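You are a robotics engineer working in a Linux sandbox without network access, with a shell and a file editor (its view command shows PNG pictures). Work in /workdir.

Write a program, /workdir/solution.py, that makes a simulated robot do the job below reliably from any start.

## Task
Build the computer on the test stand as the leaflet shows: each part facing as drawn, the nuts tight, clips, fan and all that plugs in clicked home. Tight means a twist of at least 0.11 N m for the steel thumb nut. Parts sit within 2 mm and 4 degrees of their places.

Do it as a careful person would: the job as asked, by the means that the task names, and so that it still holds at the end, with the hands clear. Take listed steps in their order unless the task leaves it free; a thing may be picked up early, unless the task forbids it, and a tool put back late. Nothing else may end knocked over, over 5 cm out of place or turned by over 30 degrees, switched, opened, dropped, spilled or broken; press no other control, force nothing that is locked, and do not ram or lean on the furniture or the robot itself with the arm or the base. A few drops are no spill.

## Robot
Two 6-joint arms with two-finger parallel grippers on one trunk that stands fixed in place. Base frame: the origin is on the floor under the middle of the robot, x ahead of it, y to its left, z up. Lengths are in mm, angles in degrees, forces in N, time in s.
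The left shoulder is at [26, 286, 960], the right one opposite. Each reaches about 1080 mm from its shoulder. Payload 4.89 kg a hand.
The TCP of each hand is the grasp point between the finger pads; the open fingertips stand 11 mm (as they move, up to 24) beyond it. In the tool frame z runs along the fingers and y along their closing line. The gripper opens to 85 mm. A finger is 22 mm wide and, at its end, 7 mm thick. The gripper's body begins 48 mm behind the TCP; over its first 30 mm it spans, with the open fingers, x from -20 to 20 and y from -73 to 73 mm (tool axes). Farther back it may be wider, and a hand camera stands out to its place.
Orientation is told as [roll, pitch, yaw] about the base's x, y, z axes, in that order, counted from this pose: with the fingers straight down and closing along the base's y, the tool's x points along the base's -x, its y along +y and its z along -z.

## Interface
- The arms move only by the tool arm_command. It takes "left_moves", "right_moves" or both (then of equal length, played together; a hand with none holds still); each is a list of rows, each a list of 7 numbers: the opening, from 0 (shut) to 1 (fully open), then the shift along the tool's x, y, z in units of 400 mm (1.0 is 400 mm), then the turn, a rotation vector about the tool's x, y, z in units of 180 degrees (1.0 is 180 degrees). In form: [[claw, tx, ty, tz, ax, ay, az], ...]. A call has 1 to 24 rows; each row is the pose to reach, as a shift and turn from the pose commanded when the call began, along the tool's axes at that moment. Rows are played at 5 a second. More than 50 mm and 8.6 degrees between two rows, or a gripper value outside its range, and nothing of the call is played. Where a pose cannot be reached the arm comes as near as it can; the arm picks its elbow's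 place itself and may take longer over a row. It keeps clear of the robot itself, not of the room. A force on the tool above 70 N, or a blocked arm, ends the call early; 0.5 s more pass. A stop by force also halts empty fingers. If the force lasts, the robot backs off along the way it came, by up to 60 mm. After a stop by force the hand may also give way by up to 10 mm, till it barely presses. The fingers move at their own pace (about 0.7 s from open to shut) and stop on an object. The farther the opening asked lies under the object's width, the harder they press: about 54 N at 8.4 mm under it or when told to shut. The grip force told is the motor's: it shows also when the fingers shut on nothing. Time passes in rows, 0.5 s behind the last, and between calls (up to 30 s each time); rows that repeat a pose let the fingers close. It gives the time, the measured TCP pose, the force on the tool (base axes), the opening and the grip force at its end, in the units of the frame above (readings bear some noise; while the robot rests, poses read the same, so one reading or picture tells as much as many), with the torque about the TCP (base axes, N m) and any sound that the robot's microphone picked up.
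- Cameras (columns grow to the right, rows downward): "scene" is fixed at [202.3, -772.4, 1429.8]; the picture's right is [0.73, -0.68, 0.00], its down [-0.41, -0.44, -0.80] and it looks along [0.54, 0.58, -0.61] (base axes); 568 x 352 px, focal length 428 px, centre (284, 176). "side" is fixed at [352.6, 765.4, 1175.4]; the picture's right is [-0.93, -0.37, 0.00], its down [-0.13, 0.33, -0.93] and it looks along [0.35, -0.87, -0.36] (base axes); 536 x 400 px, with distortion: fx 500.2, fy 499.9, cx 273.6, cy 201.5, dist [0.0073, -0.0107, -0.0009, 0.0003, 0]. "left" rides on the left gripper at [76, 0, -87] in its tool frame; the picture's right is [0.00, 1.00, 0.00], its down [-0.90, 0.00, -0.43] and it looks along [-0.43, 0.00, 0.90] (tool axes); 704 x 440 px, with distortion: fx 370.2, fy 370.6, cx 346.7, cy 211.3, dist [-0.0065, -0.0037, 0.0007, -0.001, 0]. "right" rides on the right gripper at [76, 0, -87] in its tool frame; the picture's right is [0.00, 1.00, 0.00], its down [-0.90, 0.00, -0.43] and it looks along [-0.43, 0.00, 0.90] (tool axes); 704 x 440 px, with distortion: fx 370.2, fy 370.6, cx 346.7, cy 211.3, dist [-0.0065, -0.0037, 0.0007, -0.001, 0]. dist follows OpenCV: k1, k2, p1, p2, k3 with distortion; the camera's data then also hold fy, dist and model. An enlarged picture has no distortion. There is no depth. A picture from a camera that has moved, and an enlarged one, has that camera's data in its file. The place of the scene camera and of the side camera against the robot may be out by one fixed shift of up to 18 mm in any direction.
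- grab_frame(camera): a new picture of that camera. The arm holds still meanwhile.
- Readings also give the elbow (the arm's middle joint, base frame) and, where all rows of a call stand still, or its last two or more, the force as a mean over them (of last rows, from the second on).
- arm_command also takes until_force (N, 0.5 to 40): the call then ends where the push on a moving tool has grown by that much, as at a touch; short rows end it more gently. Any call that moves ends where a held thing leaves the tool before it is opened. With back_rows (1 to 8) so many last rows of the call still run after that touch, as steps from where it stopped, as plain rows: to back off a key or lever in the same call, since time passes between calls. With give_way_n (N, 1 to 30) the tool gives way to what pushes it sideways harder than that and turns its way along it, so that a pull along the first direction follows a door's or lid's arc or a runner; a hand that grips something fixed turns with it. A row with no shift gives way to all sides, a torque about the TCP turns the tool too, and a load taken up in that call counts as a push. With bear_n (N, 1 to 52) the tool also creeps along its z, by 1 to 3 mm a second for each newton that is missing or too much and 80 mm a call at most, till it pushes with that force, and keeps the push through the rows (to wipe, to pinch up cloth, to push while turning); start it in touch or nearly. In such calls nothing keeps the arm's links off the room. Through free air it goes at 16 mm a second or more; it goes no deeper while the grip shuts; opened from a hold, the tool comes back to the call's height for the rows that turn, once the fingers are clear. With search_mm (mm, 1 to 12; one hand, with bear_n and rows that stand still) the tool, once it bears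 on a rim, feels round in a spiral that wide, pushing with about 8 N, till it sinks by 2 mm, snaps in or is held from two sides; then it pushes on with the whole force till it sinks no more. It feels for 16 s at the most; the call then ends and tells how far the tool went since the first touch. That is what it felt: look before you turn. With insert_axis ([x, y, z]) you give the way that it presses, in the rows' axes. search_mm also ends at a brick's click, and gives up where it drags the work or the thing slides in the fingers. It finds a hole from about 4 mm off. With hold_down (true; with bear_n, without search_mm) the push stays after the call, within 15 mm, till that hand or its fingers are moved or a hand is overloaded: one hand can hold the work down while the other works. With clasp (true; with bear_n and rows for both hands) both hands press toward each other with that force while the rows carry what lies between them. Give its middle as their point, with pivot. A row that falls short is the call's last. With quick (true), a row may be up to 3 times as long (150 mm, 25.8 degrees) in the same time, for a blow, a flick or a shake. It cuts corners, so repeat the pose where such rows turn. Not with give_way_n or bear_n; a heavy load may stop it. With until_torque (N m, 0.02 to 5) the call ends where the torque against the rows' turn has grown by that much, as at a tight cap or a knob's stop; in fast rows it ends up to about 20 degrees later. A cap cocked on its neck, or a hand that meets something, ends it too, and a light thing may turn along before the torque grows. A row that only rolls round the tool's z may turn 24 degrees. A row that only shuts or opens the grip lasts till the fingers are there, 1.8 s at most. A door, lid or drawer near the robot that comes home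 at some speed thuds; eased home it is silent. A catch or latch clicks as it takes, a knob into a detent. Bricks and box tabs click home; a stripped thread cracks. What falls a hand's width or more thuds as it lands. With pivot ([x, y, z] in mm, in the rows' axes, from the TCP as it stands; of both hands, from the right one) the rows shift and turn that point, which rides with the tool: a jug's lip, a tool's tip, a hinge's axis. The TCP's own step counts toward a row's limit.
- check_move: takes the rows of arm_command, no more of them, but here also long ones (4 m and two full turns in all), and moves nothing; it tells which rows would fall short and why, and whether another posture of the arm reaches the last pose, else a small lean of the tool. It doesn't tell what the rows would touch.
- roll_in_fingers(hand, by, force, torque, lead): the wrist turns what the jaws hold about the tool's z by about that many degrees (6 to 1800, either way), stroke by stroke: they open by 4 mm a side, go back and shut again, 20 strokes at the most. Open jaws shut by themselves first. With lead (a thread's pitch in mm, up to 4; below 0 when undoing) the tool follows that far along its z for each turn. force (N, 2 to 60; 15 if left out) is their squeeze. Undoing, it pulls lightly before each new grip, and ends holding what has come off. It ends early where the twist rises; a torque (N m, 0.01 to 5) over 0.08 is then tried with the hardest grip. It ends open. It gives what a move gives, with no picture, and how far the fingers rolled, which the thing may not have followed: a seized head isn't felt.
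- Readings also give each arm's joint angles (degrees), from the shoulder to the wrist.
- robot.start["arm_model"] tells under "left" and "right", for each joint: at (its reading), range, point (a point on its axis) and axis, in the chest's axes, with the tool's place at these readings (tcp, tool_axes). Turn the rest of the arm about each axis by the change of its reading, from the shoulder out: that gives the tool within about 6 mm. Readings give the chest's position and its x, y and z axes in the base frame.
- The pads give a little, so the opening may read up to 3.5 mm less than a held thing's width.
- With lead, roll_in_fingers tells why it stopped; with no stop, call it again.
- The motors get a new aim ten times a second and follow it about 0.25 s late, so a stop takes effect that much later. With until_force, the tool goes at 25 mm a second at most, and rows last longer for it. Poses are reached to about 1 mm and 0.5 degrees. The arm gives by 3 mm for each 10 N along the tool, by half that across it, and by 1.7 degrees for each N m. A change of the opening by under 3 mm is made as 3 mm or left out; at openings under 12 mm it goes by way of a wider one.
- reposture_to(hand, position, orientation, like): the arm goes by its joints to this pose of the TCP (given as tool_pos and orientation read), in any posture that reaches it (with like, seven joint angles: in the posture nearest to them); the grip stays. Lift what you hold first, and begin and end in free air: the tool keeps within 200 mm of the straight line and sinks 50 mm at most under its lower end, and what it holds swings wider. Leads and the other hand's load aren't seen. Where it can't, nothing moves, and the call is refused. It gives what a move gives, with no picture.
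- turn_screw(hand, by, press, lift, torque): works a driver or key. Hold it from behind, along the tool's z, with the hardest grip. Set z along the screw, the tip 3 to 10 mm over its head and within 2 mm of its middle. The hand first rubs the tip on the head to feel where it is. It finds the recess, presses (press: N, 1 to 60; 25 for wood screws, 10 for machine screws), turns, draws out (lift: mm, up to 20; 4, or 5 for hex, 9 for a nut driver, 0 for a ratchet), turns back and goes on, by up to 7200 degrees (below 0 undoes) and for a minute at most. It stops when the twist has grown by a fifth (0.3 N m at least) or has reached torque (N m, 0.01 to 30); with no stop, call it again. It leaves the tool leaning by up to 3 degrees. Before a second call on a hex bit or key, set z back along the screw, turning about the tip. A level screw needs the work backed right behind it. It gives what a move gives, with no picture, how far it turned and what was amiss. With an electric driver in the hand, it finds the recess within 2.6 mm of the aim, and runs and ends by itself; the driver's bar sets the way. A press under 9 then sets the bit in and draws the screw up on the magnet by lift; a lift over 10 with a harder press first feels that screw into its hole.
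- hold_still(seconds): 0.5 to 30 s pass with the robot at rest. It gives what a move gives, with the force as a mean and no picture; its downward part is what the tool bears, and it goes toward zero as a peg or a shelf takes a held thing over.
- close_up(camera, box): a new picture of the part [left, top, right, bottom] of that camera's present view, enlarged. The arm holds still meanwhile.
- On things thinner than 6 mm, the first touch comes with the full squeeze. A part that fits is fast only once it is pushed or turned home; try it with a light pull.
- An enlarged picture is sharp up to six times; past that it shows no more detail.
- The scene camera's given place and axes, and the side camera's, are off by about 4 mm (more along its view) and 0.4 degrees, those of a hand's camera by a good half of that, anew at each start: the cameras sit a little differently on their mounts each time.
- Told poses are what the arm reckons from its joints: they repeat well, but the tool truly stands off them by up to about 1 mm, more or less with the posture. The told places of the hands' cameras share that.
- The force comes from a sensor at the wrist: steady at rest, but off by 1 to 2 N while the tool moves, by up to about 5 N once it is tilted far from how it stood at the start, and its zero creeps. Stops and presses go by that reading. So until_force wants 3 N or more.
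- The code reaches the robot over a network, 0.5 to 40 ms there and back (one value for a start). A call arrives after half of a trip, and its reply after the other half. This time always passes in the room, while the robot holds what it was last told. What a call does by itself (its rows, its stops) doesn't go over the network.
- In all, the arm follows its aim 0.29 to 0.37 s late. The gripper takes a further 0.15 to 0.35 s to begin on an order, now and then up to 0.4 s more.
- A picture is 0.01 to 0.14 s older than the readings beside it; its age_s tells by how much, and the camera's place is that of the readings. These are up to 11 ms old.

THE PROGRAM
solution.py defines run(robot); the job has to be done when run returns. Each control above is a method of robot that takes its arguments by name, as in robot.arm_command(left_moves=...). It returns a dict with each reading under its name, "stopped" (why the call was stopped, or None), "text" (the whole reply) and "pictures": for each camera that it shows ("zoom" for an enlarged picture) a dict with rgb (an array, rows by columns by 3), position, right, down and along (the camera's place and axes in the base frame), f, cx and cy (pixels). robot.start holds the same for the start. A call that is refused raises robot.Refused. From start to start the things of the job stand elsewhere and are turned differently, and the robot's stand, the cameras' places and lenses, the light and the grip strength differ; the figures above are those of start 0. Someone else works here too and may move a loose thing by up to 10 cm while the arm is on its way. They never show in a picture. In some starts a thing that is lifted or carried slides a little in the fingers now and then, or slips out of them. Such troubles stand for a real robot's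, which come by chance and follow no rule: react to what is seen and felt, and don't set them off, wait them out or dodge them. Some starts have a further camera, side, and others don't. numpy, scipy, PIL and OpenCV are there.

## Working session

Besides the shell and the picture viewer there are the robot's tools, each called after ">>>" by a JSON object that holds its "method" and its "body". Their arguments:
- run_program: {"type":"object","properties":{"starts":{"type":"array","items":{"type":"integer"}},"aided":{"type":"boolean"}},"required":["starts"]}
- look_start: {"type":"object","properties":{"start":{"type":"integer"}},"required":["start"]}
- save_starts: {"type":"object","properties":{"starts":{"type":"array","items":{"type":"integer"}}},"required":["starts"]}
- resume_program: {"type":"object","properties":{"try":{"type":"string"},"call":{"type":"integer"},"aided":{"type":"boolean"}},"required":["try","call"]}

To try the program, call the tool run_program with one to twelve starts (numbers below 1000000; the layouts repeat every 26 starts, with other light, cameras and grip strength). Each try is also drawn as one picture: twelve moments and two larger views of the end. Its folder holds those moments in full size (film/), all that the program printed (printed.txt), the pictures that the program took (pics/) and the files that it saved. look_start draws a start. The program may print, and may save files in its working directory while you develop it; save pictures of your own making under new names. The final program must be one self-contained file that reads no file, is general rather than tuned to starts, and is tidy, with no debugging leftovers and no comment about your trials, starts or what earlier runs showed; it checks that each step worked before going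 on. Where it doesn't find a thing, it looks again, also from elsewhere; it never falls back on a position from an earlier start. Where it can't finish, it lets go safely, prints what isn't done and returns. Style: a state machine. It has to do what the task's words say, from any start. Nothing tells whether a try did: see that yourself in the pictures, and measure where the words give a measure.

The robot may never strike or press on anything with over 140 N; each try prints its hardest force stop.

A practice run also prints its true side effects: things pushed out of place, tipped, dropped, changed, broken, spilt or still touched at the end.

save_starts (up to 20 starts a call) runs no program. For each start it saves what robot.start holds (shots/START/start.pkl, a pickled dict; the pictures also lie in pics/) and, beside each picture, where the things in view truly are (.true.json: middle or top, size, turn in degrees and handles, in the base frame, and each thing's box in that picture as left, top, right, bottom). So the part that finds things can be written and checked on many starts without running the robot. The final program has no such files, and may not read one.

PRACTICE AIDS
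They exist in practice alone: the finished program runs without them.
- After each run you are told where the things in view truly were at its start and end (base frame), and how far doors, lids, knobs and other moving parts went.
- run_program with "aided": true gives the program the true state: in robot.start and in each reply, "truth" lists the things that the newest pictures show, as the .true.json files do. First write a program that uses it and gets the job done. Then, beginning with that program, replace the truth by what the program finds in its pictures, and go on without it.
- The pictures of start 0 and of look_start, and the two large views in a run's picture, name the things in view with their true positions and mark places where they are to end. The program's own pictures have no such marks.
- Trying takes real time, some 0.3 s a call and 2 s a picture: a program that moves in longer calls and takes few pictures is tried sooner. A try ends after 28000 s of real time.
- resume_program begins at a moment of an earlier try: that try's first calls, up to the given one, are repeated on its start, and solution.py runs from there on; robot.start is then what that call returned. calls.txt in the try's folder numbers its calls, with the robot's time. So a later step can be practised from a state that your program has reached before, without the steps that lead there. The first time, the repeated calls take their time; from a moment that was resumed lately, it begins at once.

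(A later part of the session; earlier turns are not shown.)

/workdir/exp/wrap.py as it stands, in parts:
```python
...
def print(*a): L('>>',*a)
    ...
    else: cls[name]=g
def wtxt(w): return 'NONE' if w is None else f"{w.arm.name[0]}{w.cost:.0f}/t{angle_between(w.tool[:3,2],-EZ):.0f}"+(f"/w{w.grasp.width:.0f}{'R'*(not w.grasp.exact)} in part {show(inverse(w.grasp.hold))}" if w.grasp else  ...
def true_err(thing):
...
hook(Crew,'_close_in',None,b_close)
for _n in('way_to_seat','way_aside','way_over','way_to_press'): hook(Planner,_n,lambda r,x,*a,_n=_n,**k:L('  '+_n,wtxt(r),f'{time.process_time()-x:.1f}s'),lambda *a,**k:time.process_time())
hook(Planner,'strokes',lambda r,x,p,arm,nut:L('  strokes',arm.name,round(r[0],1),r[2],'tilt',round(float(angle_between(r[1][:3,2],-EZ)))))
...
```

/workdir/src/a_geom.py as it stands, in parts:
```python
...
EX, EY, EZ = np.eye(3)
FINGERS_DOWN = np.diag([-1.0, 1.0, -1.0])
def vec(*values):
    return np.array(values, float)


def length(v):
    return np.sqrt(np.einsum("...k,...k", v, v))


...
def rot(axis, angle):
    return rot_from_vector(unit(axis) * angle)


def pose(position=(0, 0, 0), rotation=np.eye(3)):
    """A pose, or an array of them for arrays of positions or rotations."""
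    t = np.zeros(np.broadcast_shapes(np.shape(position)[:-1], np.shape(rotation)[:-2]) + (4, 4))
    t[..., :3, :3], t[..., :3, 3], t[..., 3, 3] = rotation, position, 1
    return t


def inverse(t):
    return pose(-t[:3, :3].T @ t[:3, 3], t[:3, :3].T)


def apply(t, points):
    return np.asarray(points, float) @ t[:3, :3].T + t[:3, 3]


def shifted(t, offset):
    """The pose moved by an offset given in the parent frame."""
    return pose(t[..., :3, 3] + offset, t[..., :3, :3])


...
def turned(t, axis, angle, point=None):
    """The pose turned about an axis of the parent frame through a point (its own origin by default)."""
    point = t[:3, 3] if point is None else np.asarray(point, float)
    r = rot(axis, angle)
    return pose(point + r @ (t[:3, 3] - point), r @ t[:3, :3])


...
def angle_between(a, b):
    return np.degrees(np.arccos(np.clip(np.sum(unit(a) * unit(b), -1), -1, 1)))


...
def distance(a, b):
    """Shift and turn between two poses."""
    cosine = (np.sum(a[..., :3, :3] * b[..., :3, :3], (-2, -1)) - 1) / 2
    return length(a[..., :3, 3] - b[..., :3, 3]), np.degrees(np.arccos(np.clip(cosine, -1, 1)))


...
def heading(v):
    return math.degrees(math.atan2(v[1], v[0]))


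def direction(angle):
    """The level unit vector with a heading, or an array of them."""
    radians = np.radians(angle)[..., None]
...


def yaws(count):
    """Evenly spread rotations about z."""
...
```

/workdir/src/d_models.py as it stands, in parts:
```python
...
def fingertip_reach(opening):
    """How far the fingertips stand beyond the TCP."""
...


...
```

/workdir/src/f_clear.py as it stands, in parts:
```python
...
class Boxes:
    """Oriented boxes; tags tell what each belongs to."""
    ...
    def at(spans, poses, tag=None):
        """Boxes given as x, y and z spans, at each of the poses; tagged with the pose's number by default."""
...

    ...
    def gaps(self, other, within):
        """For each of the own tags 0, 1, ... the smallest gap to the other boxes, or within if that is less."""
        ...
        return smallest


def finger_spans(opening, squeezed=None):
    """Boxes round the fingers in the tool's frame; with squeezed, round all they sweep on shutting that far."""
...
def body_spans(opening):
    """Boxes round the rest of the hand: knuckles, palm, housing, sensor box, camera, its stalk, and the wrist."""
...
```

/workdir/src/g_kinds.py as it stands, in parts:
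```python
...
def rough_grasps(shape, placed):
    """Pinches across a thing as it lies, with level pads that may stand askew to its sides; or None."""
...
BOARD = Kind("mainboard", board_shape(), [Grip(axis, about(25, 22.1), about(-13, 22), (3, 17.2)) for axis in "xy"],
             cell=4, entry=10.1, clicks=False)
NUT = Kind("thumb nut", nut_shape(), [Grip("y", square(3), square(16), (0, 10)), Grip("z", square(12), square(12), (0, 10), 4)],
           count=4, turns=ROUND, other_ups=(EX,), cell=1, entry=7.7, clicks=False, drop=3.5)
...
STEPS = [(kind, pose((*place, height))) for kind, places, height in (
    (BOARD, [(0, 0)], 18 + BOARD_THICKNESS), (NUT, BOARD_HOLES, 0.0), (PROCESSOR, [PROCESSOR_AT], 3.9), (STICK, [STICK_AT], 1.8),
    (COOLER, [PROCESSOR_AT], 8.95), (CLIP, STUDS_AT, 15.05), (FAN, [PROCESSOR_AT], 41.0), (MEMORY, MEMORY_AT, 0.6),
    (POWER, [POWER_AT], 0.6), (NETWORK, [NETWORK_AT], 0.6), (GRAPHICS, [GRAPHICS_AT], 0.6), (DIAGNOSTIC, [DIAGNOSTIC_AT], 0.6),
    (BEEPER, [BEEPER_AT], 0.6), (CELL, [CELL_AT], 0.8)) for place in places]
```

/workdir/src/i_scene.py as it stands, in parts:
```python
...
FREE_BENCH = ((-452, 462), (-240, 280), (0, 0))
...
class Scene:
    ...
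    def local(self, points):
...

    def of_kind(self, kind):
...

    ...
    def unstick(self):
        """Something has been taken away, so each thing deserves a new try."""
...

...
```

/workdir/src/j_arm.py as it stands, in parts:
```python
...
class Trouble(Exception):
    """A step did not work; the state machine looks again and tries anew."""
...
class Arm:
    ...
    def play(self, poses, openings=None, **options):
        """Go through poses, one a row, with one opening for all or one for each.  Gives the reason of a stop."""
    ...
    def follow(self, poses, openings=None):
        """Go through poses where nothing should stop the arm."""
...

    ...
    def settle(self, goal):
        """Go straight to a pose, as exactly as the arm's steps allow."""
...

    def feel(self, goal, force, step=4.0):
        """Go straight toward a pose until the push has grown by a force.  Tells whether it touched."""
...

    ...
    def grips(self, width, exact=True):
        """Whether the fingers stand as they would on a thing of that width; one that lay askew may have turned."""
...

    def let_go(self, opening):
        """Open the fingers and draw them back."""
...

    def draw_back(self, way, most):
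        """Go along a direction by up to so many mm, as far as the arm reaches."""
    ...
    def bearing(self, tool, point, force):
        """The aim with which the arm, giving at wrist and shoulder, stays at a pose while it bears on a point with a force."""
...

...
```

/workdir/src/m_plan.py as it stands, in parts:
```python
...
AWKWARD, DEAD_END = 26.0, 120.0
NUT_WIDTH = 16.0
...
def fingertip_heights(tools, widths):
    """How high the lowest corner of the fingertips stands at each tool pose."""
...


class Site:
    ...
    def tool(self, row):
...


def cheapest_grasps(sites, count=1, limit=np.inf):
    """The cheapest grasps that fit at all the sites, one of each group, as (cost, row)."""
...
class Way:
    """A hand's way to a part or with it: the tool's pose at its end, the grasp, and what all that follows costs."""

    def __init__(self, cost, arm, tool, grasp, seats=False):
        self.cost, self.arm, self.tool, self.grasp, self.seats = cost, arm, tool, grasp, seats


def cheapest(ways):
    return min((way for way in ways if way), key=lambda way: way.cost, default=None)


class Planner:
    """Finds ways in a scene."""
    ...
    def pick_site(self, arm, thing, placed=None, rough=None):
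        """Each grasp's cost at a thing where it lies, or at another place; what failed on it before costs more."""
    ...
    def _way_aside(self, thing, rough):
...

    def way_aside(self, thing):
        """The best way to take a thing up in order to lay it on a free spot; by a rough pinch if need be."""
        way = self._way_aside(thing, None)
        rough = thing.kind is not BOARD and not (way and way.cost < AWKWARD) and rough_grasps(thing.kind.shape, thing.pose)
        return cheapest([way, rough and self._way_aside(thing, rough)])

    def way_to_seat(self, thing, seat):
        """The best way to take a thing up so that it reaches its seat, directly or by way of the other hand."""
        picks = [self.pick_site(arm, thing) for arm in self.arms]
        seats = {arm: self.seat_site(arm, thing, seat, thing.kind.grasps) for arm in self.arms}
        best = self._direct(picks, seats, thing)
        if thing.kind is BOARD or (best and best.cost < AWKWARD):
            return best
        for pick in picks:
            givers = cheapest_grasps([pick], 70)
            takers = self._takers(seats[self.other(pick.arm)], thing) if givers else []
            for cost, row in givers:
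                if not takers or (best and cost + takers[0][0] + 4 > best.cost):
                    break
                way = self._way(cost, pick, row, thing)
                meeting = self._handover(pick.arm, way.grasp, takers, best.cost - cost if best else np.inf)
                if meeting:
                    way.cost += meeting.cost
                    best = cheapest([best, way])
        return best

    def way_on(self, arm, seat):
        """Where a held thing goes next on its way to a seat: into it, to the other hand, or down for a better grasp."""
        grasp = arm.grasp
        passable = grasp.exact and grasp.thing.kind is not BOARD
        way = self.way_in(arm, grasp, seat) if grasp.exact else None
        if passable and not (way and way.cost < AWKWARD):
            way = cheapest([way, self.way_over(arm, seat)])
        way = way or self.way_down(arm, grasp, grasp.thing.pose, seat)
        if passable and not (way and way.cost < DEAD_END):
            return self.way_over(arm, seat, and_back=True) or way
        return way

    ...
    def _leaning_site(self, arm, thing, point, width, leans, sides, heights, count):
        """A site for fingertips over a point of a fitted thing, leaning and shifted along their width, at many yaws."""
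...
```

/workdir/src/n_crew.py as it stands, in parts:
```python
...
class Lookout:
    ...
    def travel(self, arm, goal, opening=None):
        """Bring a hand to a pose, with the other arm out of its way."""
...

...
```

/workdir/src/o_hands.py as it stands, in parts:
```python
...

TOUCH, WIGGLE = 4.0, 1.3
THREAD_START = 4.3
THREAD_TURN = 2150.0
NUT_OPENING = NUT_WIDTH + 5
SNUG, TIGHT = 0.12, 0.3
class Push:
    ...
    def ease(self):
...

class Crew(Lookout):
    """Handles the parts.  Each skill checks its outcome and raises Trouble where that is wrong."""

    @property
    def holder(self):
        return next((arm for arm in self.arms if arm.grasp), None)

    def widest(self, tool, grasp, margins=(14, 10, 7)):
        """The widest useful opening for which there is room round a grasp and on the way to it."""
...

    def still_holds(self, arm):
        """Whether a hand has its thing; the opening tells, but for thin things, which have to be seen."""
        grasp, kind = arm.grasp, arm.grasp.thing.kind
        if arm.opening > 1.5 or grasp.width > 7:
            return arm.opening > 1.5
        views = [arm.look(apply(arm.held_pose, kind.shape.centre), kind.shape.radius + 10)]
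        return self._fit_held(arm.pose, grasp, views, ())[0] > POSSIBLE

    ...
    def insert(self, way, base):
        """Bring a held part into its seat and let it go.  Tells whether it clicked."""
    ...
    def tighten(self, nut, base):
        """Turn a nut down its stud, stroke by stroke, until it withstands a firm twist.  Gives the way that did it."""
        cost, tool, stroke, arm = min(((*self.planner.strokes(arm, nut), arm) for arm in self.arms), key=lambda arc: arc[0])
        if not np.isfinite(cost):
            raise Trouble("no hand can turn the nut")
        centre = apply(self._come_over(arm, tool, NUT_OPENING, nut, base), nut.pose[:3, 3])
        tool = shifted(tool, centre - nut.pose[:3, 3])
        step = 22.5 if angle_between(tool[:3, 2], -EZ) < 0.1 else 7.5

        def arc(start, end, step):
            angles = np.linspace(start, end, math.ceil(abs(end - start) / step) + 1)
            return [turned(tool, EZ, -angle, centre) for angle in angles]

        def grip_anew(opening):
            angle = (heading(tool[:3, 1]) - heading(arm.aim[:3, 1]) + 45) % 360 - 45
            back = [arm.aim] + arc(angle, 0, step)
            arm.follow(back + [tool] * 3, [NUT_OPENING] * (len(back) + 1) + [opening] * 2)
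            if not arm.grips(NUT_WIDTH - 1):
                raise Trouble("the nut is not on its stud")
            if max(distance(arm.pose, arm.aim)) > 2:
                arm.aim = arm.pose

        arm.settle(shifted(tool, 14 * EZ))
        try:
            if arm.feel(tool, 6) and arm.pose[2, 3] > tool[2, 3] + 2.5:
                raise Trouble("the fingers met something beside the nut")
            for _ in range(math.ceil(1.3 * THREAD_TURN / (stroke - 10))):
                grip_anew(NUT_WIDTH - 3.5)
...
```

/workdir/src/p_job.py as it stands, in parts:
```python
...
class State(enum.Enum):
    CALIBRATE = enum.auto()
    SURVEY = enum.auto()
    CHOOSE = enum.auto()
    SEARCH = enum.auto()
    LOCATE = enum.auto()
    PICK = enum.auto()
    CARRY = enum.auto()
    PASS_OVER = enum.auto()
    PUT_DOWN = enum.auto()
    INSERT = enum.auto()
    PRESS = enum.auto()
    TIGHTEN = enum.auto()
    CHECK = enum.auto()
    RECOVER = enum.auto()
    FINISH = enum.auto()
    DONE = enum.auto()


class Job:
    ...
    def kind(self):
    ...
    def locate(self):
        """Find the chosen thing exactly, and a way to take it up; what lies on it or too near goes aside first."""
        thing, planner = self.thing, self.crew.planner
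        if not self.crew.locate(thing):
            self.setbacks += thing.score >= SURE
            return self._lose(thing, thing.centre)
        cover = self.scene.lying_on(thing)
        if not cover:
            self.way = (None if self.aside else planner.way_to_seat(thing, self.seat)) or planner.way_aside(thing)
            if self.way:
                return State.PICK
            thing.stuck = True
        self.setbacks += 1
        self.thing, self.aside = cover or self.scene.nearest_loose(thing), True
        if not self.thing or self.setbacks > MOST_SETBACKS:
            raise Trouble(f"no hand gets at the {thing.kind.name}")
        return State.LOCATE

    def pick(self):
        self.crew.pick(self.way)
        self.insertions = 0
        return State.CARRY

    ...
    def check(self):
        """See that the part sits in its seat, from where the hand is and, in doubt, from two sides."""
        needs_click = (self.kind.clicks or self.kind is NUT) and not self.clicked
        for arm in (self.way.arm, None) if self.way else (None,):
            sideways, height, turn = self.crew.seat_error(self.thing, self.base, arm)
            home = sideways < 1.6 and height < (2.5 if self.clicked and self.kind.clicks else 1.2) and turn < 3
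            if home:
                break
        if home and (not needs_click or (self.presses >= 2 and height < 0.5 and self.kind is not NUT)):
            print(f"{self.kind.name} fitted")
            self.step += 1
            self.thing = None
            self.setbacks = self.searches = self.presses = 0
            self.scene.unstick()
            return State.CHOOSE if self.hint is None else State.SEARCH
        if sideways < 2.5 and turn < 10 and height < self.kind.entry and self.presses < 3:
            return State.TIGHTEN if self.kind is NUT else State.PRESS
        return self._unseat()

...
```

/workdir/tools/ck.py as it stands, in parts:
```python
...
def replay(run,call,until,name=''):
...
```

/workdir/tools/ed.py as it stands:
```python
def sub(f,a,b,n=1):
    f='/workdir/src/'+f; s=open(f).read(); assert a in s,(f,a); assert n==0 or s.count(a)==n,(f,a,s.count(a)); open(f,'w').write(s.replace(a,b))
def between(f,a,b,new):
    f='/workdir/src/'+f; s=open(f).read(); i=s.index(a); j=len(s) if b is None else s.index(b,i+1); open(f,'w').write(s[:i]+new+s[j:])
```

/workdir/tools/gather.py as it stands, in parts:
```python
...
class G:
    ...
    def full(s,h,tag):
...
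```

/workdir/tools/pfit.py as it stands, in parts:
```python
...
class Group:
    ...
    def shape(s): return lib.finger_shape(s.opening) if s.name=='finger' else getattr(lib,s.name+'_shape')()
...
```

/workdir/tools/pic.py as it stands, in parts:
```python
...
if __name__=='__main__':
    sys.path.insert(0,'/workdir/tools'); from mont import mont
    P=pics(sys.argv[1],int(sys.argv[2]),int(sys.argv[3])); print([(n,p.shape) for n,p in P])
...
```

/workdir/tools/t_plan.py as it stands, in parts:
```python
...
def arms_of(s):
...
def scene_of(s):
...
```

```bash
cd /workdir && cp -r src old/src_ctx10 && cat src/f_clear.py | sed -n 1,85p && cat > /tmp/e.py <<'E'
import sys; sys.path.insert(0,'tools')
from ed import *
between('o_hands.py','        tool = shifted(tool, centre - nut.pose[:3, 3])\n',None,'''        tool = shifted(tool, centre - nut.pose[:3, 3])
        twist = Twist(arm, tool, centre)
        arm.settle(shifted(tool, 14 * EZ))
        try:
            if arm.feel(tool, 6) and arm.pose[2, 3] > tool[2, 3] + 2.5:
                raise Trouble("the fingers met something beside the nut")
            for _ in range(math.ceil(1.3 * THREAD_TURN / (stroke - 10))):
                if twist.stroke(stroke, firmly=False) and all(twist.stroke(min(stroke, arc), firmly=True) for arc in (60, 30)):
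                    return Way(cost, arm, tool, None)
            raise Trouble("the nut does not get tight")
        finally:
            arm.aim = arm.pose
            arm.let_go(NUT_OPENING)
''')
sub('o_hands.py','''class Crew(Lookout):''','''class Twist:
    """A hand that turns a nut on its stud.  The arm gives to the nut in each grip, which shows better where the stud is."""

    def __init__(self, arm, tool, centre):
        self.arm, self.tool, self.centre = arm, tool, centre
        self.step = 22.5 if angle_between(tool[:3, 2], -EZ) < 0.1 else 7.5

    def _arc(self, start, end, step):
        angles = np.linspace(start, end, math.ceil(abs(end - start) / step) + 1)
        return [turned(self.tool, EZ, -angle, self.centre) for angle in angles]

    def _follow_the_nut(self):
        closing = self.arm.pose[:3, 1] * (1, 1, 0)
        shift = 0.7 * closing * ((self.arm.pose[:3, 3] - self.centre) @ closing)
        self.tool, self.centre = shifted(self.tool, shift), self.centre + shift

    def stroke(self, angle, firmly):
        """Go back, grip and turn.  Tells whether the nut withstood: a light twist, or firmly gripped a tight nut's."""
        arm = self.arm
        back = [arm.aim] + self._arc((heading(self.tool[:3, 1]) - heading(arm.aim[:3, 1]) + 45) % 360 - 45, 0, self.step)
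        arm.follow(back + [self.tool] * 3, [NUT_OPENING] * (len(back) + 1) + [0 if firmly else NUT_WIDTH - 3.5] * 2)
        if not arm.grips(NUT_WIDTH - 1):
            raise Trouble("the nut is not on its stud")
        self._follow_the_nut()
        if max(distance(arm.pose, arm.aim)) > 2:
            arm.aim = arm.pose
        stop = arm.play(self._arc(0, angle, 3 if firmly else self.step), until_torque=TIGHT if firmly else SNUG)
        self._follow_the_nut()
        return stop is not None


class Crew(Lookout):''')
sub('o_hands.py','''    def still_holds(self, arm):''','''    def drag(self, way, thing):
        """Press shut fingertips on a thing and draw it over the bench."""
        arm = way.arm
        thing.failed_grasps.append(way.tool)
        self.travel(arm, shifted(way.tool, 14 * EZ), 0)
        if arm.feel(shifted(way.tool, (self.scene.level + 1.5 - fingertip_heights(way.tool, 0)) * EZ), TOUCH, 3):
            start = arm.bearing(arm.pose, apply(arm.pose, fingertip_reach(0) * EZ), -DRAG_PUSH * EZ)
            arm.follow([start] * 2)
            arm.feel(shifted(start, way.shift), 3 * DRAG_PUSH)
            thing.pose = shifted(thing.pose, (arm.pose[:3, 3] - start[:3, 3]) * (1, 1, 0))
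        thing.exact = False
        arm.draw_back(EZ, 25)

    def still_holds(self, arm):''')
sub('o_hands.py','TOUCH, WIGGLE = 4.0, 1.3','TOUCH, DRAG_PUSH, WIGGLE = 4.0, 7.0, 1.3')
sub('m_plan.py','''    """A hand's way to a part or with it: the tool's pose at its end, the grasp, and what all that follows costs."""

    def __init__(self, cost, arm, tool, grasp, seats=False):
        self.cost, self.arm, self.tool, self.grasp, self.seats = cost, arm, tool, grasp, seats
''','''    """A hand's way to a part or with it: the tool's pose at its end, the grasp, and what all that follows costs.

    seats tells that it ends in the part's seat; shift is by how much the fingertips then drag the part.
    """

    def __init__(self, cost, arm, tool, grasp, seats=False, shift=None):
        self.cost, self.arm, self.tool, self.grasp, self.seats, self.shift = cost, arm, tool, grasp, seats, shift
''')
between('m_plan.py','    def way_aside(self, thing):','    def way_to_seat(','''    def way_aside(self, thing):
        """The best way to take a thing up in order to lay it on a free spot; if need be a rough pinch, or a drag."""
        way = self._way_aside(thing, None)
        if thing.kind is BOARD or (way and way.cost < AWKWARD):
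            return way
        rough = rough_grasps(thing.kind.shape, thing.pose)
        return cheapest([way, rough and self._way_aside(thing, rough), self.way_to_drag(thing)])

    def _free_shifts(self, thing):
        """The shifts over the bench in which a thing meets nothing, as (what they and the pick after them cost, shift)."""
        obstacles = self.scene.obstacles([thing])

        def room(shift):
            path = shifted(thing.pose, np.linspace(0, 1, 12)[:, None] * shift + 2 * EZ)
            return Boxes.at(thing.kind.shape.hull, path, 0).gaps(obstacles, 2)[0]

        ways = direction(heading(self.scene.stand.pose[:3, 0]) + np.arange(0, 360, 22.5))
        for shift in np.concatenate([25 * ways, 55 * ways]):
            place = self.scene.local(thing.centre + shift)
            if room(shift) > room(0 * shift) - 1 and all(low < x < high for x, (low, high) in zip(place, FREE_BENCH[:2])):
                picks = [self.pick_site(arm, thing, shifted(thing.pose, shift)) for arm in self.arms]
                yield min([cost for site in picks for cost, _ in cheapest_grasps([site])] + [np.inf]) + length(shift) / 25, shift

    def way_to_drag(self, thing):
        """The best way to draw a thing, under shut fingertips, to where a hand gets at it more easily."""
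        points = apply(thing.pose, thing.kind.shape.wire)
        top = points[points[:, 2] > points[:, 2].max() - 2.5].mean(0)
        ways = []
        for onward, shift in sorted(self._free_shifts(thing), key=lambda choice: choice[0])[:3]:
            for arm, (extra, point) in itertools.product(self.arms, enumerate([top, thing.centre * (1, 1, 0) + top[2] * EZ])):
                start, end = (self._leaning_site(arm, thing, place, 0.0, range(0, 51, 10), [0], [0], 24) for place in (point, point + shift))
                costs = (start.costs + end.costs) / 4 + onward / 2 + 6 + extra + 3 * len(thing.failed_grasps)
                if np.isfinite(costs.min()):
                    ways.append(Way(costs.min(), arm, start.tools.reshape(-1, 4, 4)[costs.argmin()], None, shift=shift))
        return cheapest(ways)

''')
sub('p_job.py','''    PICK = enum.auto()
''','''    DRAG = enum.auto()
    PICK = enum.auto()
''')
sub('p_job.py','''            if self.way:
                return State.PICK
''','''            if self.way:
                return State.PICK if self.way.grasp else State.DRAG
''')
sub('p_job.py','''    def pick(self):''','''    def drag(self):
        self.setbacks += 1
        self.crew.drag(self.way, self.thing)
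        self.scene.unstick()
        return State.CHOOSE

    def pick(self):''')
sub('p_job.py',"height < self.kind.entry and self.presses < 3:","height < self.kind.entry and self.presses < (6 if self.kind is NUT else 3):")
E
python /tmp/e.py; sed -i "s/for _n in('way_to_seat','way_aside',/for _n in('way_to_seat','way_aside','way_to_drag',/; s/if w.grasp else '')/if w.grasp else f' shift {w.shift}')/" exp/wrap.py
export OMP_NUM_THREADS=1; cat > /tmp/t.py <<'E'
import sys; sys.path.insert(0,'/workdir/tools')
from ck import *
for run,a,b in (('036_start4',133,137),('036_start4',156,160),('036_start6',174,181),('036_start6',219,223),('036_start9',226,232),('036_start0',128,134)):
    job=replay(run,a,b,'locate')
E
python /tmp/t.py 2>&1 | grep -v "^$" | cut -c1-150
```

```text
# ----------------------------------------------------------------------------
# Keeping clear: oriented boxes and the gaps between them.
# ----------------------------------------------------------------------------

class Boxes:
    """Oriented boxes; tags tell what each belongs to."""

    def __init__(self, centres, axes, halves, tags):
        self.centres, self.axes, self.halves, self.tags = centres, axes, halves, tags
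        self.extents = np.einsum("nij,nj->ni", np.abs(axes), halves)

    @staticmethod
    def at(spans, poses, tag=None):
        """Boxes given as x, y and z spans, at each of the poses; tagged with the pose's number by default."""
        spans, poses = np.asarray(spans, float), np.reshape(poses, (-1, 4, 4))
        centres = np.einsum("pij,nj->pni", poses[:, :3, :3], spans.mean(2)) + poses[:, None, :3, 3]
        tags = np.repeat(np.arange(len(poses)) if tag is None else [tag] * len(poses), len(spans))
        return Boxes(centres.reshape(-1, 3), np.repeat(poses[:, :3, :3], len(spans), 0),
                     np.tile(np.abs(spans[:, :, 1] - spans[:, :, 0]) / 2, (len(poses), 1)), tags)

    @staticmethod
    def joined(groups):
        return Boxes(*(np.concatenate([getattr(g, name) for g in groups]) for name in ("centres", "axes", "halves", "tags")))

    def near_pairs(self, other, within):
        """The pairs that may be nearer than within: own indices, the other's, and their gaps (below 0 in overlap)."""
        low, high = self.centres - self.extents - within, self.centres + self.extents + within
        other_low, other_high = other.centres - other.extents, other.centres + other.extents
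        around = np.flatnonzero(np.all((other_high > low.min(0)) & (other_low < high.max(0)), axis=1))
        near = np.ones((len(low), len(around)), bool)
        for k in range(3):
            near &= (other_high[around, k] > low[:, k, None]) & (other_low[around, k] < high[:, k, None])
        i, j = np.nonzero(near)
        j = around[j]
        turn = self.axes[i].transpose(0, 2, 1) @ other.axes[j]
        shift = np.einsum("pki,pk->pi", self.axes[i], other.centres[j] - self.centres[i])
        a, b, size = self.halves[i], other.halves[j], np.abs(turn)
        on_own = np.abs(shift) - a - np.einsum("pij,pj->pi", size, b)
        on_other = np.abs(np.einsum("pij,pi->pj", turn, shift)) - b - np.einsum("pij,pi->pj", size, a)
        one, two = [1, 2, 0], [2, 0, 1]
        on_edges = (np.abs(shift[:, two, None] * turn[:, one] - shift[:, one, None] * turn[:, two])
                    - a[:, one, None] * size[:, two] - a[:, two, None] * size[:, one]
                    - b[:, None, one] * size[:, :, two] - b[:, None, two] * size[:, :, one])
        sine = np.sqrt(np.maximum(1 - turn ** 2, 0))
        on_edges = np.where(sine > 0.02, on_edges / np.maximum(sine, 0.02), -1e9).reshape(-1, 9)
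        return i, j, np.hstack([on_own, on_other, on_edges]).max(1)

    def gaps(self, other, within):
        """For each of the own tags 0, 1, ... the smallest gap to the other boxes, or within if that is less."""
        smallest = np.full(self.tags.max() + 1, float(within))
        i, _, gap = self.near_pairs(other, within)
        np.minimum.at(smallest, self.tags[i], gap)
        return smallest


def finger_spans(opening, squeezed=None):
    """Boxes round the fingers in the tool's frame; with squeezed, round all they sweep on shutting that far."""
    inner = (opening if squeezed is None else squeezed) / 2
    face, tip = opening / 2, fingertip_reach(2 * inner)
    spans = []
    for sign in (-1, 1):
        spans += [((-11, 11), (sign * inner, sign * (face + 7)), (tip - 39, tip)),
                  ((-7.5, 7.5), (sign * (inner + 6), sign * (face + 13.2)), (tip - 41, tip - 6.3))]
    return spans


def body_spans(opening):
    """Boxes round the rest of the hand: knuckles, palm, housing, sensor box, camera, its stalk, and the wrist."""
    tip, knuckle, link = fingertip_reach(opening), 47 + 0.36 * opening, 66 + 0.13 * opening
    spans = [((-16, 16), (sign * opening / 2, sign * knuckle), (tip - 58, tip - 39)) for sign in (-1, 1)]
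    return spans + [((-21, 21), (-link, link), (-96, tip - 58)), ((-38, 38), (-42, 42), (-165, -96)),
                    ((-57, -30), (-20, 20), (-122, -82)), ((60, 102), (-16, 16), (-117, -82)),
                    ((37, 70), (-8, 8), (-128, -100)), ((-41, 41), (-41, 41), (-295, -165))]


def link_boxes(kinematics, postures):
    """Boxes round upper arm, forearm and the two wrist links, tagged by posture."""
    elbow, first, second, third, inward = kinematics.chain(postures)[1]
    starts = np.concatenate([kinematics.base + 138 * inward, elbow, first, second])
    ends = np.concatenate([elbow + 138 * inward, first, second, third])
    radii = np.repeat([65.0, 52.0, 46.0, 46.0], len(postures))
    return Boxes((starts + ends) / 2, frame_zy(ends - starts, np.concatenate([inward, inward, third - second, inward])),
                 np.column_stack([radii, radii, length(ends - starts) / 2 + radii + 8]), np.tile(np.arange(len(postures)), 4))
[133] LOCATE power module step 0 t=0 cpu=0 
[137]   relocate power module True 0.46 [120.6  85.2  13.1][165.2 -77.9  11.2] moved [ 0.1 -0.1  1. ] err 
[137]   way_to_drag r11/t10 shift [-25.   0.   0.] 0.1s
[137]   way_aside r11/t10 shift [-25.   0.   0.] 1.3s
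[137] DRAG power module step 0 t=283 cpu=3 
[156] LOCATE power module step 0 t=283 cpu=3 
[160]   relocate power module True 0.52 [133.2 111.9   5.2][ -53.8  -89.4 -129.1] moved [ 26.6 -10.2  -3.6] err 
[160]   way_to_drag r21/t40 shift [-50.8  21.1   0. ] 0.6s
[160]   way_aside r21/t40 shift [-50.8  21.1   0. ] 1.0s
[160] DRAG power module step 0 t=334 cpu=5 
[174] LOCATE power module step 1 t=334 cpu=5 
[181]   relocate power module True 0.44 [283.3 225.4   6.8][ 177.7  -84.3 -103.7] moved [-0.8  0.9  0.5] err 
[181]   way_to_seat NONE 0.0s
[181]   way_to_drag r14/t30 shift [-50.8 -21.   -0. ] 0.4s
[181]   way_aside r14/t30 shift [-50.8 -21.   -0. ] 0.8s
[181] DRAG power module step 1 t=358 cpu=7 
[219] LOCATE power module step 1 t=358 cpu=7 
[223]   relocate power module True 0.56 [256.  237.8   5.6][177.7 -84.2 -97.7] moved [ 5.8  3.3 -1.4] err 
[223]   way_to_seat NONE 0.0s
[223]   way_to_drag r27/t50 shift [-21.1 -50.8  -0. ] 0.5s
[223]   way_aside r27/t50 shift [-21.1 -50.8  -0. ] 0.9s
[223] DRAG power module step 1 t=459 cpu=8 
[199] LOCATE storage stick step 1 t=459 cpu=8 
[204]   relocate storage stick True 0.72 [ 290.4 -107.1   15. ][ -0.2  -0.5 -89.9] moved [-0.5  0.7 -0.5] err 
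[204]   way_to_seat l9/t1/w22 in part [ 2.5  0.  28. ][180.   0.   0.] 0.5s
[204] PICK storage stick step 1 t=425 cpu=9 
pick: the left arm fell short
[205] RECOVER storage stick step 1 t=428 cpu=9 
[205] replay ends at arm_command
[96] LOCATE mainboard step 0 t=428 cpu=9 
[102]   relocate mainboard True 0.63 [-381.4  -28.8   13.7][   1.     4.9 -175.9] moved [0.1 0.3 0.1] err 
[102]   way_to_seat l12/t22/w22 in part [ 25.  -14.1  27.7][180. -20.  90.] 0.4s
[102] PICK mainboard step 0 t=198 cpu=10 
[104]   pregrasp [ 0.1  0.  -0.3] open 26.6
[105]   settle [ 0.4  0.1 -0.6] [-0.1  0.1 -0.3]
[106]   feel {'until_force': 6} False [-0.3 -0.2 -0.6] F [-1.4  0.7  0.1]
[107]   grips True 21.9 22.1
[108]   grips True 21.9 22.1
[108] CARRY mainboard step 0 t=210 cpu=10 
[108] INSERT mainboard step 0 t=210 cpu=10 l4/t20/w22 in part [ 25.  -14.1  27.7][180. -20.  90.]
[116]   register [0. 0. 0.] [0. 0. 0.]
[116]   register [ 0.9 -1.5  0.5] [-0.2  0.3 -0.2]
[116]   register [ 1.  -1.4  0.8] [-0.2  0.3 -0.3]
[116]   held 3 0.49 change in tool [ 0.3 -1.  -1.3] [-0.3 -0.3 -0. ]
[117]   settle [-0.1 -0.3 -0.6] [ 0.1 -0.1  0.1]
[118]   feel {'until_force': 4.0} True [-0.3  0.   5.2] F [ 0.7  1.8 -1.9]
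[119]      at [ 0.5 -0.2  0.9] [ 0.  -0.3 -0. ] F [0.8 1.8 5.6] 
[120]      at [ 0.4 -0.2  0.8] [-0.1 -0.2  0.1] F [ 2.   0.8 11. ] 
[123] CHECK mainboard step 0 t=243 cpu=11 
[124]   register [-0.   0.7  0.4] [-0.1 -0.1 -0. ]
[124]   seat error [1.  0.4 0.2]
mainboard fitted
[124] SEARCH  step 1 t=243 cpu=11 
[129]   discovered [('board rest', 0.73, [-257, -12, 8])] missing []
[129] CHOOSE  step 1 t=255 cpu=11 
[129] LOCATE thumb nut step 1 t=255 cpu=11 
locate: the left arm fell short
[130] RECOVER thumb nut step 1 t=259 cpu=11 
[130] CHOOSE thumb nut step 1 t=259 cpu=11 
[130] LOCATE thumb nut step 1 t=259 cpu=11 
[130] replay ends at arm_command
```

```bash
cd /workdir && grep -n "def board_shape" -A42 src/d_models.py | cut -c1-200; grep -n "def nut_shape" -A8 src/d_models.py; grep -n "def fingertip_reach" -A22 src/d_models.py src/b_kin.py src/c_solid.py| cut -c1-200; grep -n "BOARD_HOLES =" src/*.py; cat tools/t_plan2.py | head -40
```

```text
62:def board_shape():
63-    solids = [box(square(226), square(186), (-BOARD_THICKNESS, 0), BOARD_BLUE),
64-              box((-113, -89), (-5, 60.1), (0, 27.2), ALUMINIUM),
65-              slab(PROCESSOR_AT, (45, 45), (0, 3), BLACK),
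66-              extrude("z", decal(0), [(-58, 14), (-44.6, 14), (-58, 27.4)], YELLOW),
67-              slab(STICK_AT, (76, 18), (0, 1), BLACK),
68-              box((-86, -82.8), about(STICK_AT[1], 22.2), (0, 6.3), ORANGE),
69-              slab((25, -13), (22, 22), (0, 3), BLACK),
70-              cylinder("z", (0, 6.6), BEEPER_AT, 13.2, WHITE),
71-              cylinder("z", decal(6.6), BEEPER_AT, 5.6, (90, 90, 90))]
72-    for hole in BOARD_HOLES:
73-        solids += [cylinder("z", decal(0), hole, 12.1, WHITE), cylinder("z", decal(0.03), hole, 5.1, HOLE)]
74-    for centre in STUDS_AT:
75-        solids += [cylinder("z", (0, 12.1), centre, 10.1, BRASS, sides=6),
76-                   cylinder("z", (12.1, 26.4), centre, 5.1, STEEL),
77-                   cylinder("z", (26.4, 27.9), centre, 5.1, STEEL, 2.5)]
78-    solids += socket(PROCESSOR_AT, (38.3, 38.3), (45.2, 45.2), (3, 6.5), (1.2, 1.4), WHITE, (10.4, 10.4))
79-    solids += socket(STICK_AT, (81, 23), (86, 28), (0, 5.4), (1, 1.1), BLACK, (7.4, 7.4))
80-    solids += socket(POWER_AT, (7.8, 50.8), (13.7, 56.7), (0, 6.5), (1.0, 1.0), WHITE)
81-    solids.append(slab(POWER_AT, (7.8, 50.8), (0, 0.6), BLACK))
82-    for centre in MEMORY_AT:
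83-        solids += socket(centre, (2.6, 134), (8.5, 142), (0, 6.4), (1, 1), BLACK)
84-        solids += [wall("x", about(centre[0], 8.5), centre[1] + sign * 67.0, centre[1] + sign * 71, (6.4, 16.1),
85-                        (2.0, 2.0), colour) for sign, colour in ((-1, WHITE), (1, BLACK))]
86-    for centre, length, colour in ((NETWORK_AT, 26.7, SLOT_GREEN), (GRAPHICS_AT, 80.7, SLOT_RED),
87-                                   (DIAGNOSTIC_AT, 40.7, SLOT_PURPLE), (CELL_AT, 10.7, YELLOW)):
88-        solids += socket(centre, (length, 2.6), (length + 5.8, 8.6), (0, 6.45), (1, 1), colour)
89-    solids += [slab((25 + k * 3.4, -13), (1.7, 22), (3, 17.2), BLACK) for k in range(-3, 4)]
90-    solids += [cylinder("z", (0, 8.5), (12 * k - 66, 86), 6.5, STEEL, sides=16) for k in range(8)]
91-    solids += [slab((-80, y), (8, 8), (0, 5.1), BLACK) for y in (18, 30, 66)]
92-    return Shape(solids)
93-
94-
95-def stand_shape():
96-    """The test stand; its origin lies on the bench under the middle of the four studs."""
97-    solids = [box(square(249.6), (-104.7, 104.2), (4.8, 6), PLATE), box((-122, -118), (-14, 69), (6, 52), ORANGE)]
98-    for hole in BOARD_HOLES:
99-        solids += [cylinder("z", (6, 18), hole, 10, BRASS, sides=6), cylinder("z", (18, 26.6), hole, 4.05, STEEL),
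100-                   cylinder("z", (26.6, 28.1), hole, 4.05, STEEL, 2)]
101-    return Shape(solids)
102-
103-
104-def nut_shape():
104:def nut_shape():
105-    return Shape([cylinder("z", (0, 10), (0, 0), 16.1, STEEL), cylinder("z", (-0.03, 10.03), (0, 0), 4.4, HOLE, sides=16)])
106-
107-
108-def processor_shape():
109-    return Shape([box(square(37.5), square(37.5), (0, 1.3), CHIP_GREEN),
110-                  box(square(33.1), square(33.1), (1.3, 4.6), WHITE),
111-                  extrude("z", decal(4.6), [(-15.9, -15.9), (-3, -15.9), (-15.9, -3)], YELLOW)])
112-
src/d_models.py:209:def fingertip_reach(opening):
src/d_models.py-210-    """How far the fingertips stand beyond the TCP."""
src/d_models.py-211-    return np.sqrt(57.5 ** 2 - (opening / 2 - 5.7) ** 2) - 33.2
src/d_models.py-212-
src/d_models.py-213-
src/d_models.py-214-def pad_shape(opening):
src/d_models.py-215-    """The two finger pads, in the tool's frame."""
src/d_models.py-216-    tip, half, radius, length = fingertip_reach(opening), 10.95, 4.75, 37.35
src/d_models.py-217-    arc = [(half - radius + radius * math.cos(a), tip - radius + radius * math.sin(a))
src/d_models.py-218-           for a in np.radians(np.linspace(0, 90, 7))]
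src/d_models.py-219-    outline = [(half, tip - length)] + arc + [(-x, z) for x, z in arc[::-1]] + [(-half, tip - length)]
src/d_models.py-220-    face, rubber = opening / 2, 1.53
src/d_models.py-221-    solids = []
src/d_models.py-222-    for sign in (-1, 1):
src/d_models.py-223-        solids += [extrude("y", (sign * face, sign * (face + rubber)), outline, FINGER_GREY, True),
src/d_models.py-224-                   extrude("y", (sign * (face + rubber), sign * (face + 6.6)), outline, PAD_GREY, True)]
src/d_models.py-225-    return Shape(solids)
src/d_models.py-226-
src/d_models.py-227-
src/d_models.py-228-def finger_shape(opening):
src/d_models.py-229-    """The fingers behind the pads, as far as they stand in the own camera's way."""
src/d_models.py-230-    tip, face = fingertip_reach(opening), opening / 2
src/d_models.py-231-    profile = [(6.6, -38), (6.6, -6.2), (11.6, -6.2), (13.9, -11.2), (13.9, -38)]
src/d_models.py:37:BOARD_HOLES = list(itertools.product((-103.0, 103.0), (-83.0, 83.0)))
from t_plan import *
def deliver(pl,sc,t,seat,out):
    """follows the job's logic with ideal motions"""
    for n in range(5):
        o=sc.lying_on(t)
        if o:
            w=pl.way_aside(o); out.append(f'[cover {o.kind.name[:4]} {txt(w)}]')
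            if w: o.pose=pl.way_down(w.arm,w.grasp,w.tool@w.grasp.hold).tool@w.grasp.hold
        w=pl.way_to_seat(t,seat) or pl.way_aside(t)
        if not w:
            o=sc.nearest_loose(t); w=o and pl.way_aside(o); out.append(f'NONE at{np.round(sc.local(t.centre))}up{np.round(t.pose[2,:3],1)} near {o and o.kind.name[:4]} {txt(w)}')
            if not w: return False
            o.pose=pl.way_down(w.arm,w.grasp,w.tool@w.grasp.hold).tool@w.grasp.hold; continue
        out.append(txt(w)+'R'*(not w.grasp.exact)); arm,g=w.arm,w.grasp; t.pose=w.tool@g.hold; t.held=True
        for k in range(4):
            arm.grasp=g; w=pl.way_on(arm,seat); arm.grasp=None
            if w is None: out.append('STUCK'); return False
            if w.arm is not arm: out.append('over '+txt(w)); arm,g=w.arm,w.grasp; continue
            break
        t.held=False; t.pose=w.tool@g.hold
        if w.seats: out.append('in '+txt(w)); return True
        t.pose=shifted(t.pose,EZ*0); out.append(f'down {txt(w)}{np.round(sc.local(t.centre))}')
    return False
if __name__=='__main__':
  for s in map(int,sys.argv[1:]):
    sc=scene_of(s); B=sc.stand.pose; sc.things=[t for t in sc.things if not t.loose or not(abs(sc.local(t.centre)[0])<205 and sc.local(t.centre)[1]>112)]
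    arms=arms_of(s); pl=Planner(sc,arms); res=[]; t0=time.process_time()
    for t in sc.loose_in(Boxes.at([((-128,128),(-108,108),(0,100))],B),sc.of_kind(BOARD)[0]):
        w=pl.way_aside(t)
        if w: t.pose=pl.way_down(w.arm,w.grasp,w.tool@w.grasp.hold).tool@w.grasp.hold
        if not w or not w.grasp.exact: res.append(f'aside {t.kind.name[:4]} {txt(w)}')
    board=B@STEPS[0][1]
    for kind,seat in [(BOARD,np.eye(4))]+STEPS[1:]:
        C=[t for t in sc.of_kind(kind) if t.loose]
        if not C: continue
        t=C[0]; out=[]; t1=time.process_time(); ok=deliver(pl,sc,t,board@seat,out); t.held=False
        t.pose=board@seat; t.seat=seat
        if kind is NUT:
            x=min(((round(c),a.name[0],st,round(float(angle_between(T[:3,2],-EZ)))) for a in arms for c,T,st in [pl.strokes(a,t)] if c<999),default=None)
            if x is None or x[2]<45: out.append(f'R strokes {x}')
```

```bash
cd /workdir && export OMP_NUM_THREADS=1; cat > /tmp/t.py <<'E'
import sys; sys.path.insert(0,'/workdir/tools')
from t_plan import *
for s in (7,0):
  sc=scene_of(s); arms=arms_of(s); pl=Planner(sc,arms)
  b=sc.of_kind(BOARD)[0]; b.pose=sc.stand.pose@STEPS[0][1]; sc.things=[sc.stand,sc.leaflet,b]
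  P=apply(b.pose,(-103,83,0)); ob=sc.obstacles()
  for arm in arms:
    res=[]
    for lean,side,height in itertools.product(list(range(-45,-9,2))+list(range(11,46,2)),(-10,-8,-6,-3,0,3,6,8,10),(2,4.5,6)):
        turn = rot(EY, lean) @ FINGERS_DOWN
        tips = vec(side + 5 * turn[0, 2], 0, height + 11 * abs(turn[2, 0]))
        T=pose(P,yaws(144))@pose(tips - turn[:, 2] * fingertip_reach(16), turn)
        e=np.minimum(arm.kinematics.ease(T),arm.kinematics.ease(shifted(T,8*EZ)))
        ok=e>1.5
        if not ok.any(): continue
        g=np.full(144,-9.); g[ok]=Boxes.at(finger_spans(20,16)+body_spans(20),T[ok]).gaps(ob,5)
        for n in (1,9,13):
            w=np.min([np.roll(g,k) for k in range(n)],0); res.append((n,round(w.max(),1),lean,side,height,w.argmax()*2.5,round(e[w.argmax()])))
    for n in (1,9,13):
        for sd in (6,8,10):
            for h in (4.5,6): print(s,arm.name,(n-1)*2.5,sd,h,max([r for r in res if r[0]==n and abs(r[3])<=sd and r[4]<=h],key=lambda r:r[1],default=None)) if (sd,h) in ((6,4.5),(8,4.5),(10,6)) else 0
E
python /tmp/t.py 2>&1 | sed 's/np.float64//g'
```

```text
7 left 0.0 6 4.5 (1, (-0.3), -39, 6, 4.5, (330.0), 3)
7 left 0.0 8 4.5 (1, (0.4), -41, 8, 4.5, (330.0), 5)
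7 left 0.0 10 6 (1, (2.5), -41, 10, 6, (327.5), 3)
7 left 20.0 6 4.5 (9, (-2.7), -41, 6, 4.5, (337.5), 6)
7 left 20.0 8 4.5 (9, (-1.5), -41, 8, 4.5, (340.0), 3)
7 left 20.0 10 6 (9, (0.3), -43, 10, 6, (335.0), 7)
7 left 30.0 6 4.5 (13, (-4.0), -45, 6, 4.5, (337.5), 12)
7 left 30.0 8 4.5 (13, (-2.7), -43, 8, 4.5, (342.5), 6)
7 left 30.0 10 6 (13, (-0.6), -43, 10, 6, (345.0), 2)
7 right 0.0 6 4.5 (1, (1.7), -29, 6, 4.5, (342.5), 3)
7 right 0.0 8 4.5 (1, (3.5), -27, 8, 4.5, (347.5), 2)
7 right 0.0 10 6 (1, (5.0), -31, 10, 6, (342.5), 5)
7 right 20.0 6 4.5 (9, (-1.1), -25, 6, 4.5, (12.5), 13)
7 right 20.0 8 4.5 (9, (-0.2), -25, 8, 4.5, (15.0), 12)
7 right 20.0 10 6 (9, (1.6), -33, 10, 6, (357.5), 20)
7 right 30.0 6 4.5 (13, (-1.9), -29, 6, 4.5, (12.5), 21)
7 right 30.0 8 4.5 (13, (-1.1), -29, 8, 4.5, (15.0), 20)
7 right 30.0 10 6 (13, (0.4), -27, 10, 6, (20.0), 16)
0 left 0.0 6 4.5 (1, (4.5), -23, 6, 4.5, (340.0), 19)
0 left 0.0 8 4.5 (1, (4.5), -23, 6, 4.5, (340.0), 19)
0 left 0.0 10 6 (1, (5.0), -31, 10, 6, (327.5), 30)
0 left 20.0 6 4.5 (9, (4.4), -19, 6, 4.5, (347.5), 7)
0 left 20.0 8 4.5 (9, (4.4), -23, 8, 4.5, (350.0), 15)
0 left 20.0 10 6 (9, (5.0), -29, 10, 6, (345.0), 26)
0 left 30.0 6 4.5 (13, (3.5), -19, 6, 4.5, (352.5), 4)
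0 left 30.0 8 4.5 (13, (4.4), -21, 8, 4.5, (355.0), 8)
0 left 30.0 10 6 (13, (5.0), -27, 10, 6, (352.5), 21)
0 right 0.0 6 4.5 (1, (4.5), -23, 6, 4.5, (340.0), 10)
0 right 0.0 8 4.5 (1, (4.5), -23, 6, 4.5, (340.0), 10)
0 right 0.0 10 6 (1, (5.0), -31, 10, 6, (327.5), 7)
0 right 20.0 6 4.5 (9, (2.0), -25, 6, 4.5, (350.0), 21)
0 right 20.0 8 4.5 (9, (3.6), -23, 8, 4.5, (355.0), 19)
0 right 20.0 10 6 (9, (5.0), -29, 10, 6, (347.5), 23)
0 right 30.0 6 4.5 (13, (0.1), -19, 6, 4.5, (12.5), 17)
0 right 30.0 8 4.5 (13, (1.2), -23, 8, 4.5, (5.0), 23)
0 right 30.0 10 6 (13, (3.6), -23, 10, 6, (5.0), 22)
```

```bash
cd /workdir && export OMP_NUM_THREADS=1; cat > /tmp/t.py <<'E'
import sys; sys.path.insert(0,'/workdir/tools')
from t_plan import *
def cover(T,r):
    p=apply(inverse(T),np.linspace(0,10,101)[:,None]*EZ); x=np.abs(p[:,0])-(11-r); z=p[:,2]-(fingertip_reach(16)-r)
    return (np.hypot(np.maximum(x,0),np.maximum(z,0))<=r+1e-9).mean()*10
for s in (7,0):
  sc=scene_of(s); arms=arms_of(s); pl=Planner(sc,arms)
  b=sc.of_kind(BOARD)[0]; b.pose=sc.stand.pose@STEPS[0][1]; sc.things=[sc.stand,sc.leaflet,b]
  P=apply(b.pose,(-103,83,0)); ob=sc.obstacles()
  for arm in arms[s==7:]:
    res=[]
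    for lean,side,height in itertools.product(list(range(-37,-14,2)),range(0,12),(1,2,3,4,5,6)):
        turn = rot(EY, lean) @ FINGERS_DOWN
        tips = vec(side + 5 * turn[0, 2], 0, height + 11 * abs(turn[2, 0]))
        T0=pose(tips - turn[:, 2] * fingertip_reach(16), turn); c=cover(T0,4.75)
        if c<2: continue
        T=pose(P,yaws(144))@T0
        e=np.minimum(arm.kinematics.ease(T),arm.kinematics.ease(shifted(T,14*EZ)))
        ok=e>3
        if not ok.any(): continue
        g=np.full(144,-9.); g[ok]=Boxes.at(finger_spans(20,16)+body_spans(20),T[ok]).gaps(ob,5)
        for n in (1,5,7,9,13):
            w=np.min([np.roll(g,k) for k in range(n)],0); res.append((n,round(w.max(),1),lean,side,height,w.argmax()*2.5,round(e[w.argmax()]),round(c,1),round(cover(T0,0.01),1)))
    for n in (1,5,7,9,13):
        for c in (2,3.5): print(s,arm.name,(n-1)*2.5,c,max([r for r in res if r[0]==n and r[7]>=c],key=lambda r:r[1],default=None))
E
python /tmp/t.py 2>&1 | sed 's/np.float64//g'
```

```text
7 right 0.0 2 (1, (3.7), -29, 9, 4, (345.0), 4, (2.6), (2.8))
7 right 0.0 3.5 (1, (2.8), -29, 8, 4, (345.0), 5, (3.5), (4.6))
7 right 10.0 2 (5, (1.9), -29, 9, 4, (355.0), 13, (2.6), (2.8))
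7 right 10.0 3.5 (5, (1.4), -29, 9, 3, (355.0), 13, (3.6), (3.8))
7 right 15.0 2 (7, (0.8), -29, 9, 4, (0.0), 15, (2.6), (2.8))
7 right 15.0 3.5 (7, (0.3), -29, 9, 3, (0.0), 15, (3.6), (3.8))
7 right 20.0 2 (9, (-0.1), -27, 10, 3, (12.5), 15, (2.2), (2.2))
7 right 20.0 3.5 (9, (-0.2), -25, 9, 3, (17.5), 12, (4.0), (4.6))
7 right 30.0 2 (13, (-0.6), -29, 9, 4, (15.0), 20, (2.6), (2.8))
7 right 30.0 3.5 (13, (-0.9), -29, 9, 3, (15.0), 20, (3.6), (3.8))
0 left 0.0 2 (1, (5.0), -27, 7, 6, (335.0), 26, (2.2), (3.8))
0 left 0.0 3.5 (1, (5.0), -21, 6, 5, (342.5), 14, (3.7), (4.1))
0 left 10.0 2 (5, (5.0), -25, 7, 6, (340.0), 22, (2.3), (3.7))
0 left 10.0 3.5 (5, (5.0), -19, 5, 5, (342.5), 8, (3.7), (3.8))
0 left 15.0 2 (7, (5.0), -23, 7, 6, (342.5), 18, (2.4), (3.6))
0 left 15.0 3.5 (7, (4.9), -21, 7, 5, (347.5), 12, (3.5), (4.5))
0 left 20.0 2 (9, (5.0), -21, 7, 6, (347.5), 12, (2.5), (3.5))
0 left 20.0 3.5 (9, (4.9), -21, 7, 5, (347.5), 12, (3.5), (4.5))
0 left 30.0 2 (13, (5.0), -21, 8, 6, (352.5), 9, (2.1), (3.9))
0 left 30.0 3.5 (13, (4.0), -21, 7, 5, (352.5), 10, (3.5), (4.5))
0 right 0.0 2 (1, (5.0), -27, 7, 6, (335.0), 12, (2.2), (3.8))
0 right 0.0 3.5 (1, (5.0), -21, 6, 5, (342.5), 8, (3.7), (4.1))
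0 right 10.0 2 (5, (5.0), -23, 7, 6, (345.0), 14, (2.4), (3.6))
0 right 10.0 3.5 (5, (4.7), -21, 7, 5, (350.0), 13, (3.5), (4.5))
0 right 15.0 2 (7, (5.0), -21, 8, 6, (355.0), 15, (2.1), (3.9))
0 right 15.0 3.5 (7, (3.9), -25, 8, 4, (347.5), 18, (3.8), (5.6))
0 right 20.0 2 (9, (4.4), -21, 9, 5, (0.0), 17, (2.4), (3.7))
0 right 20.0 3.5 (9, (3.4), -23, 8, 4, (355.0), 19, (4.0), (5.9))
0 right 30.0 2 (13, (2.2), -25, 10, 3, (2.5), 24, (2.5), (2.5))
0 right 30.0 3.5 (13, (1.8), -25, 10, 2, (2.5), 24, (3.5), (3.5))
```

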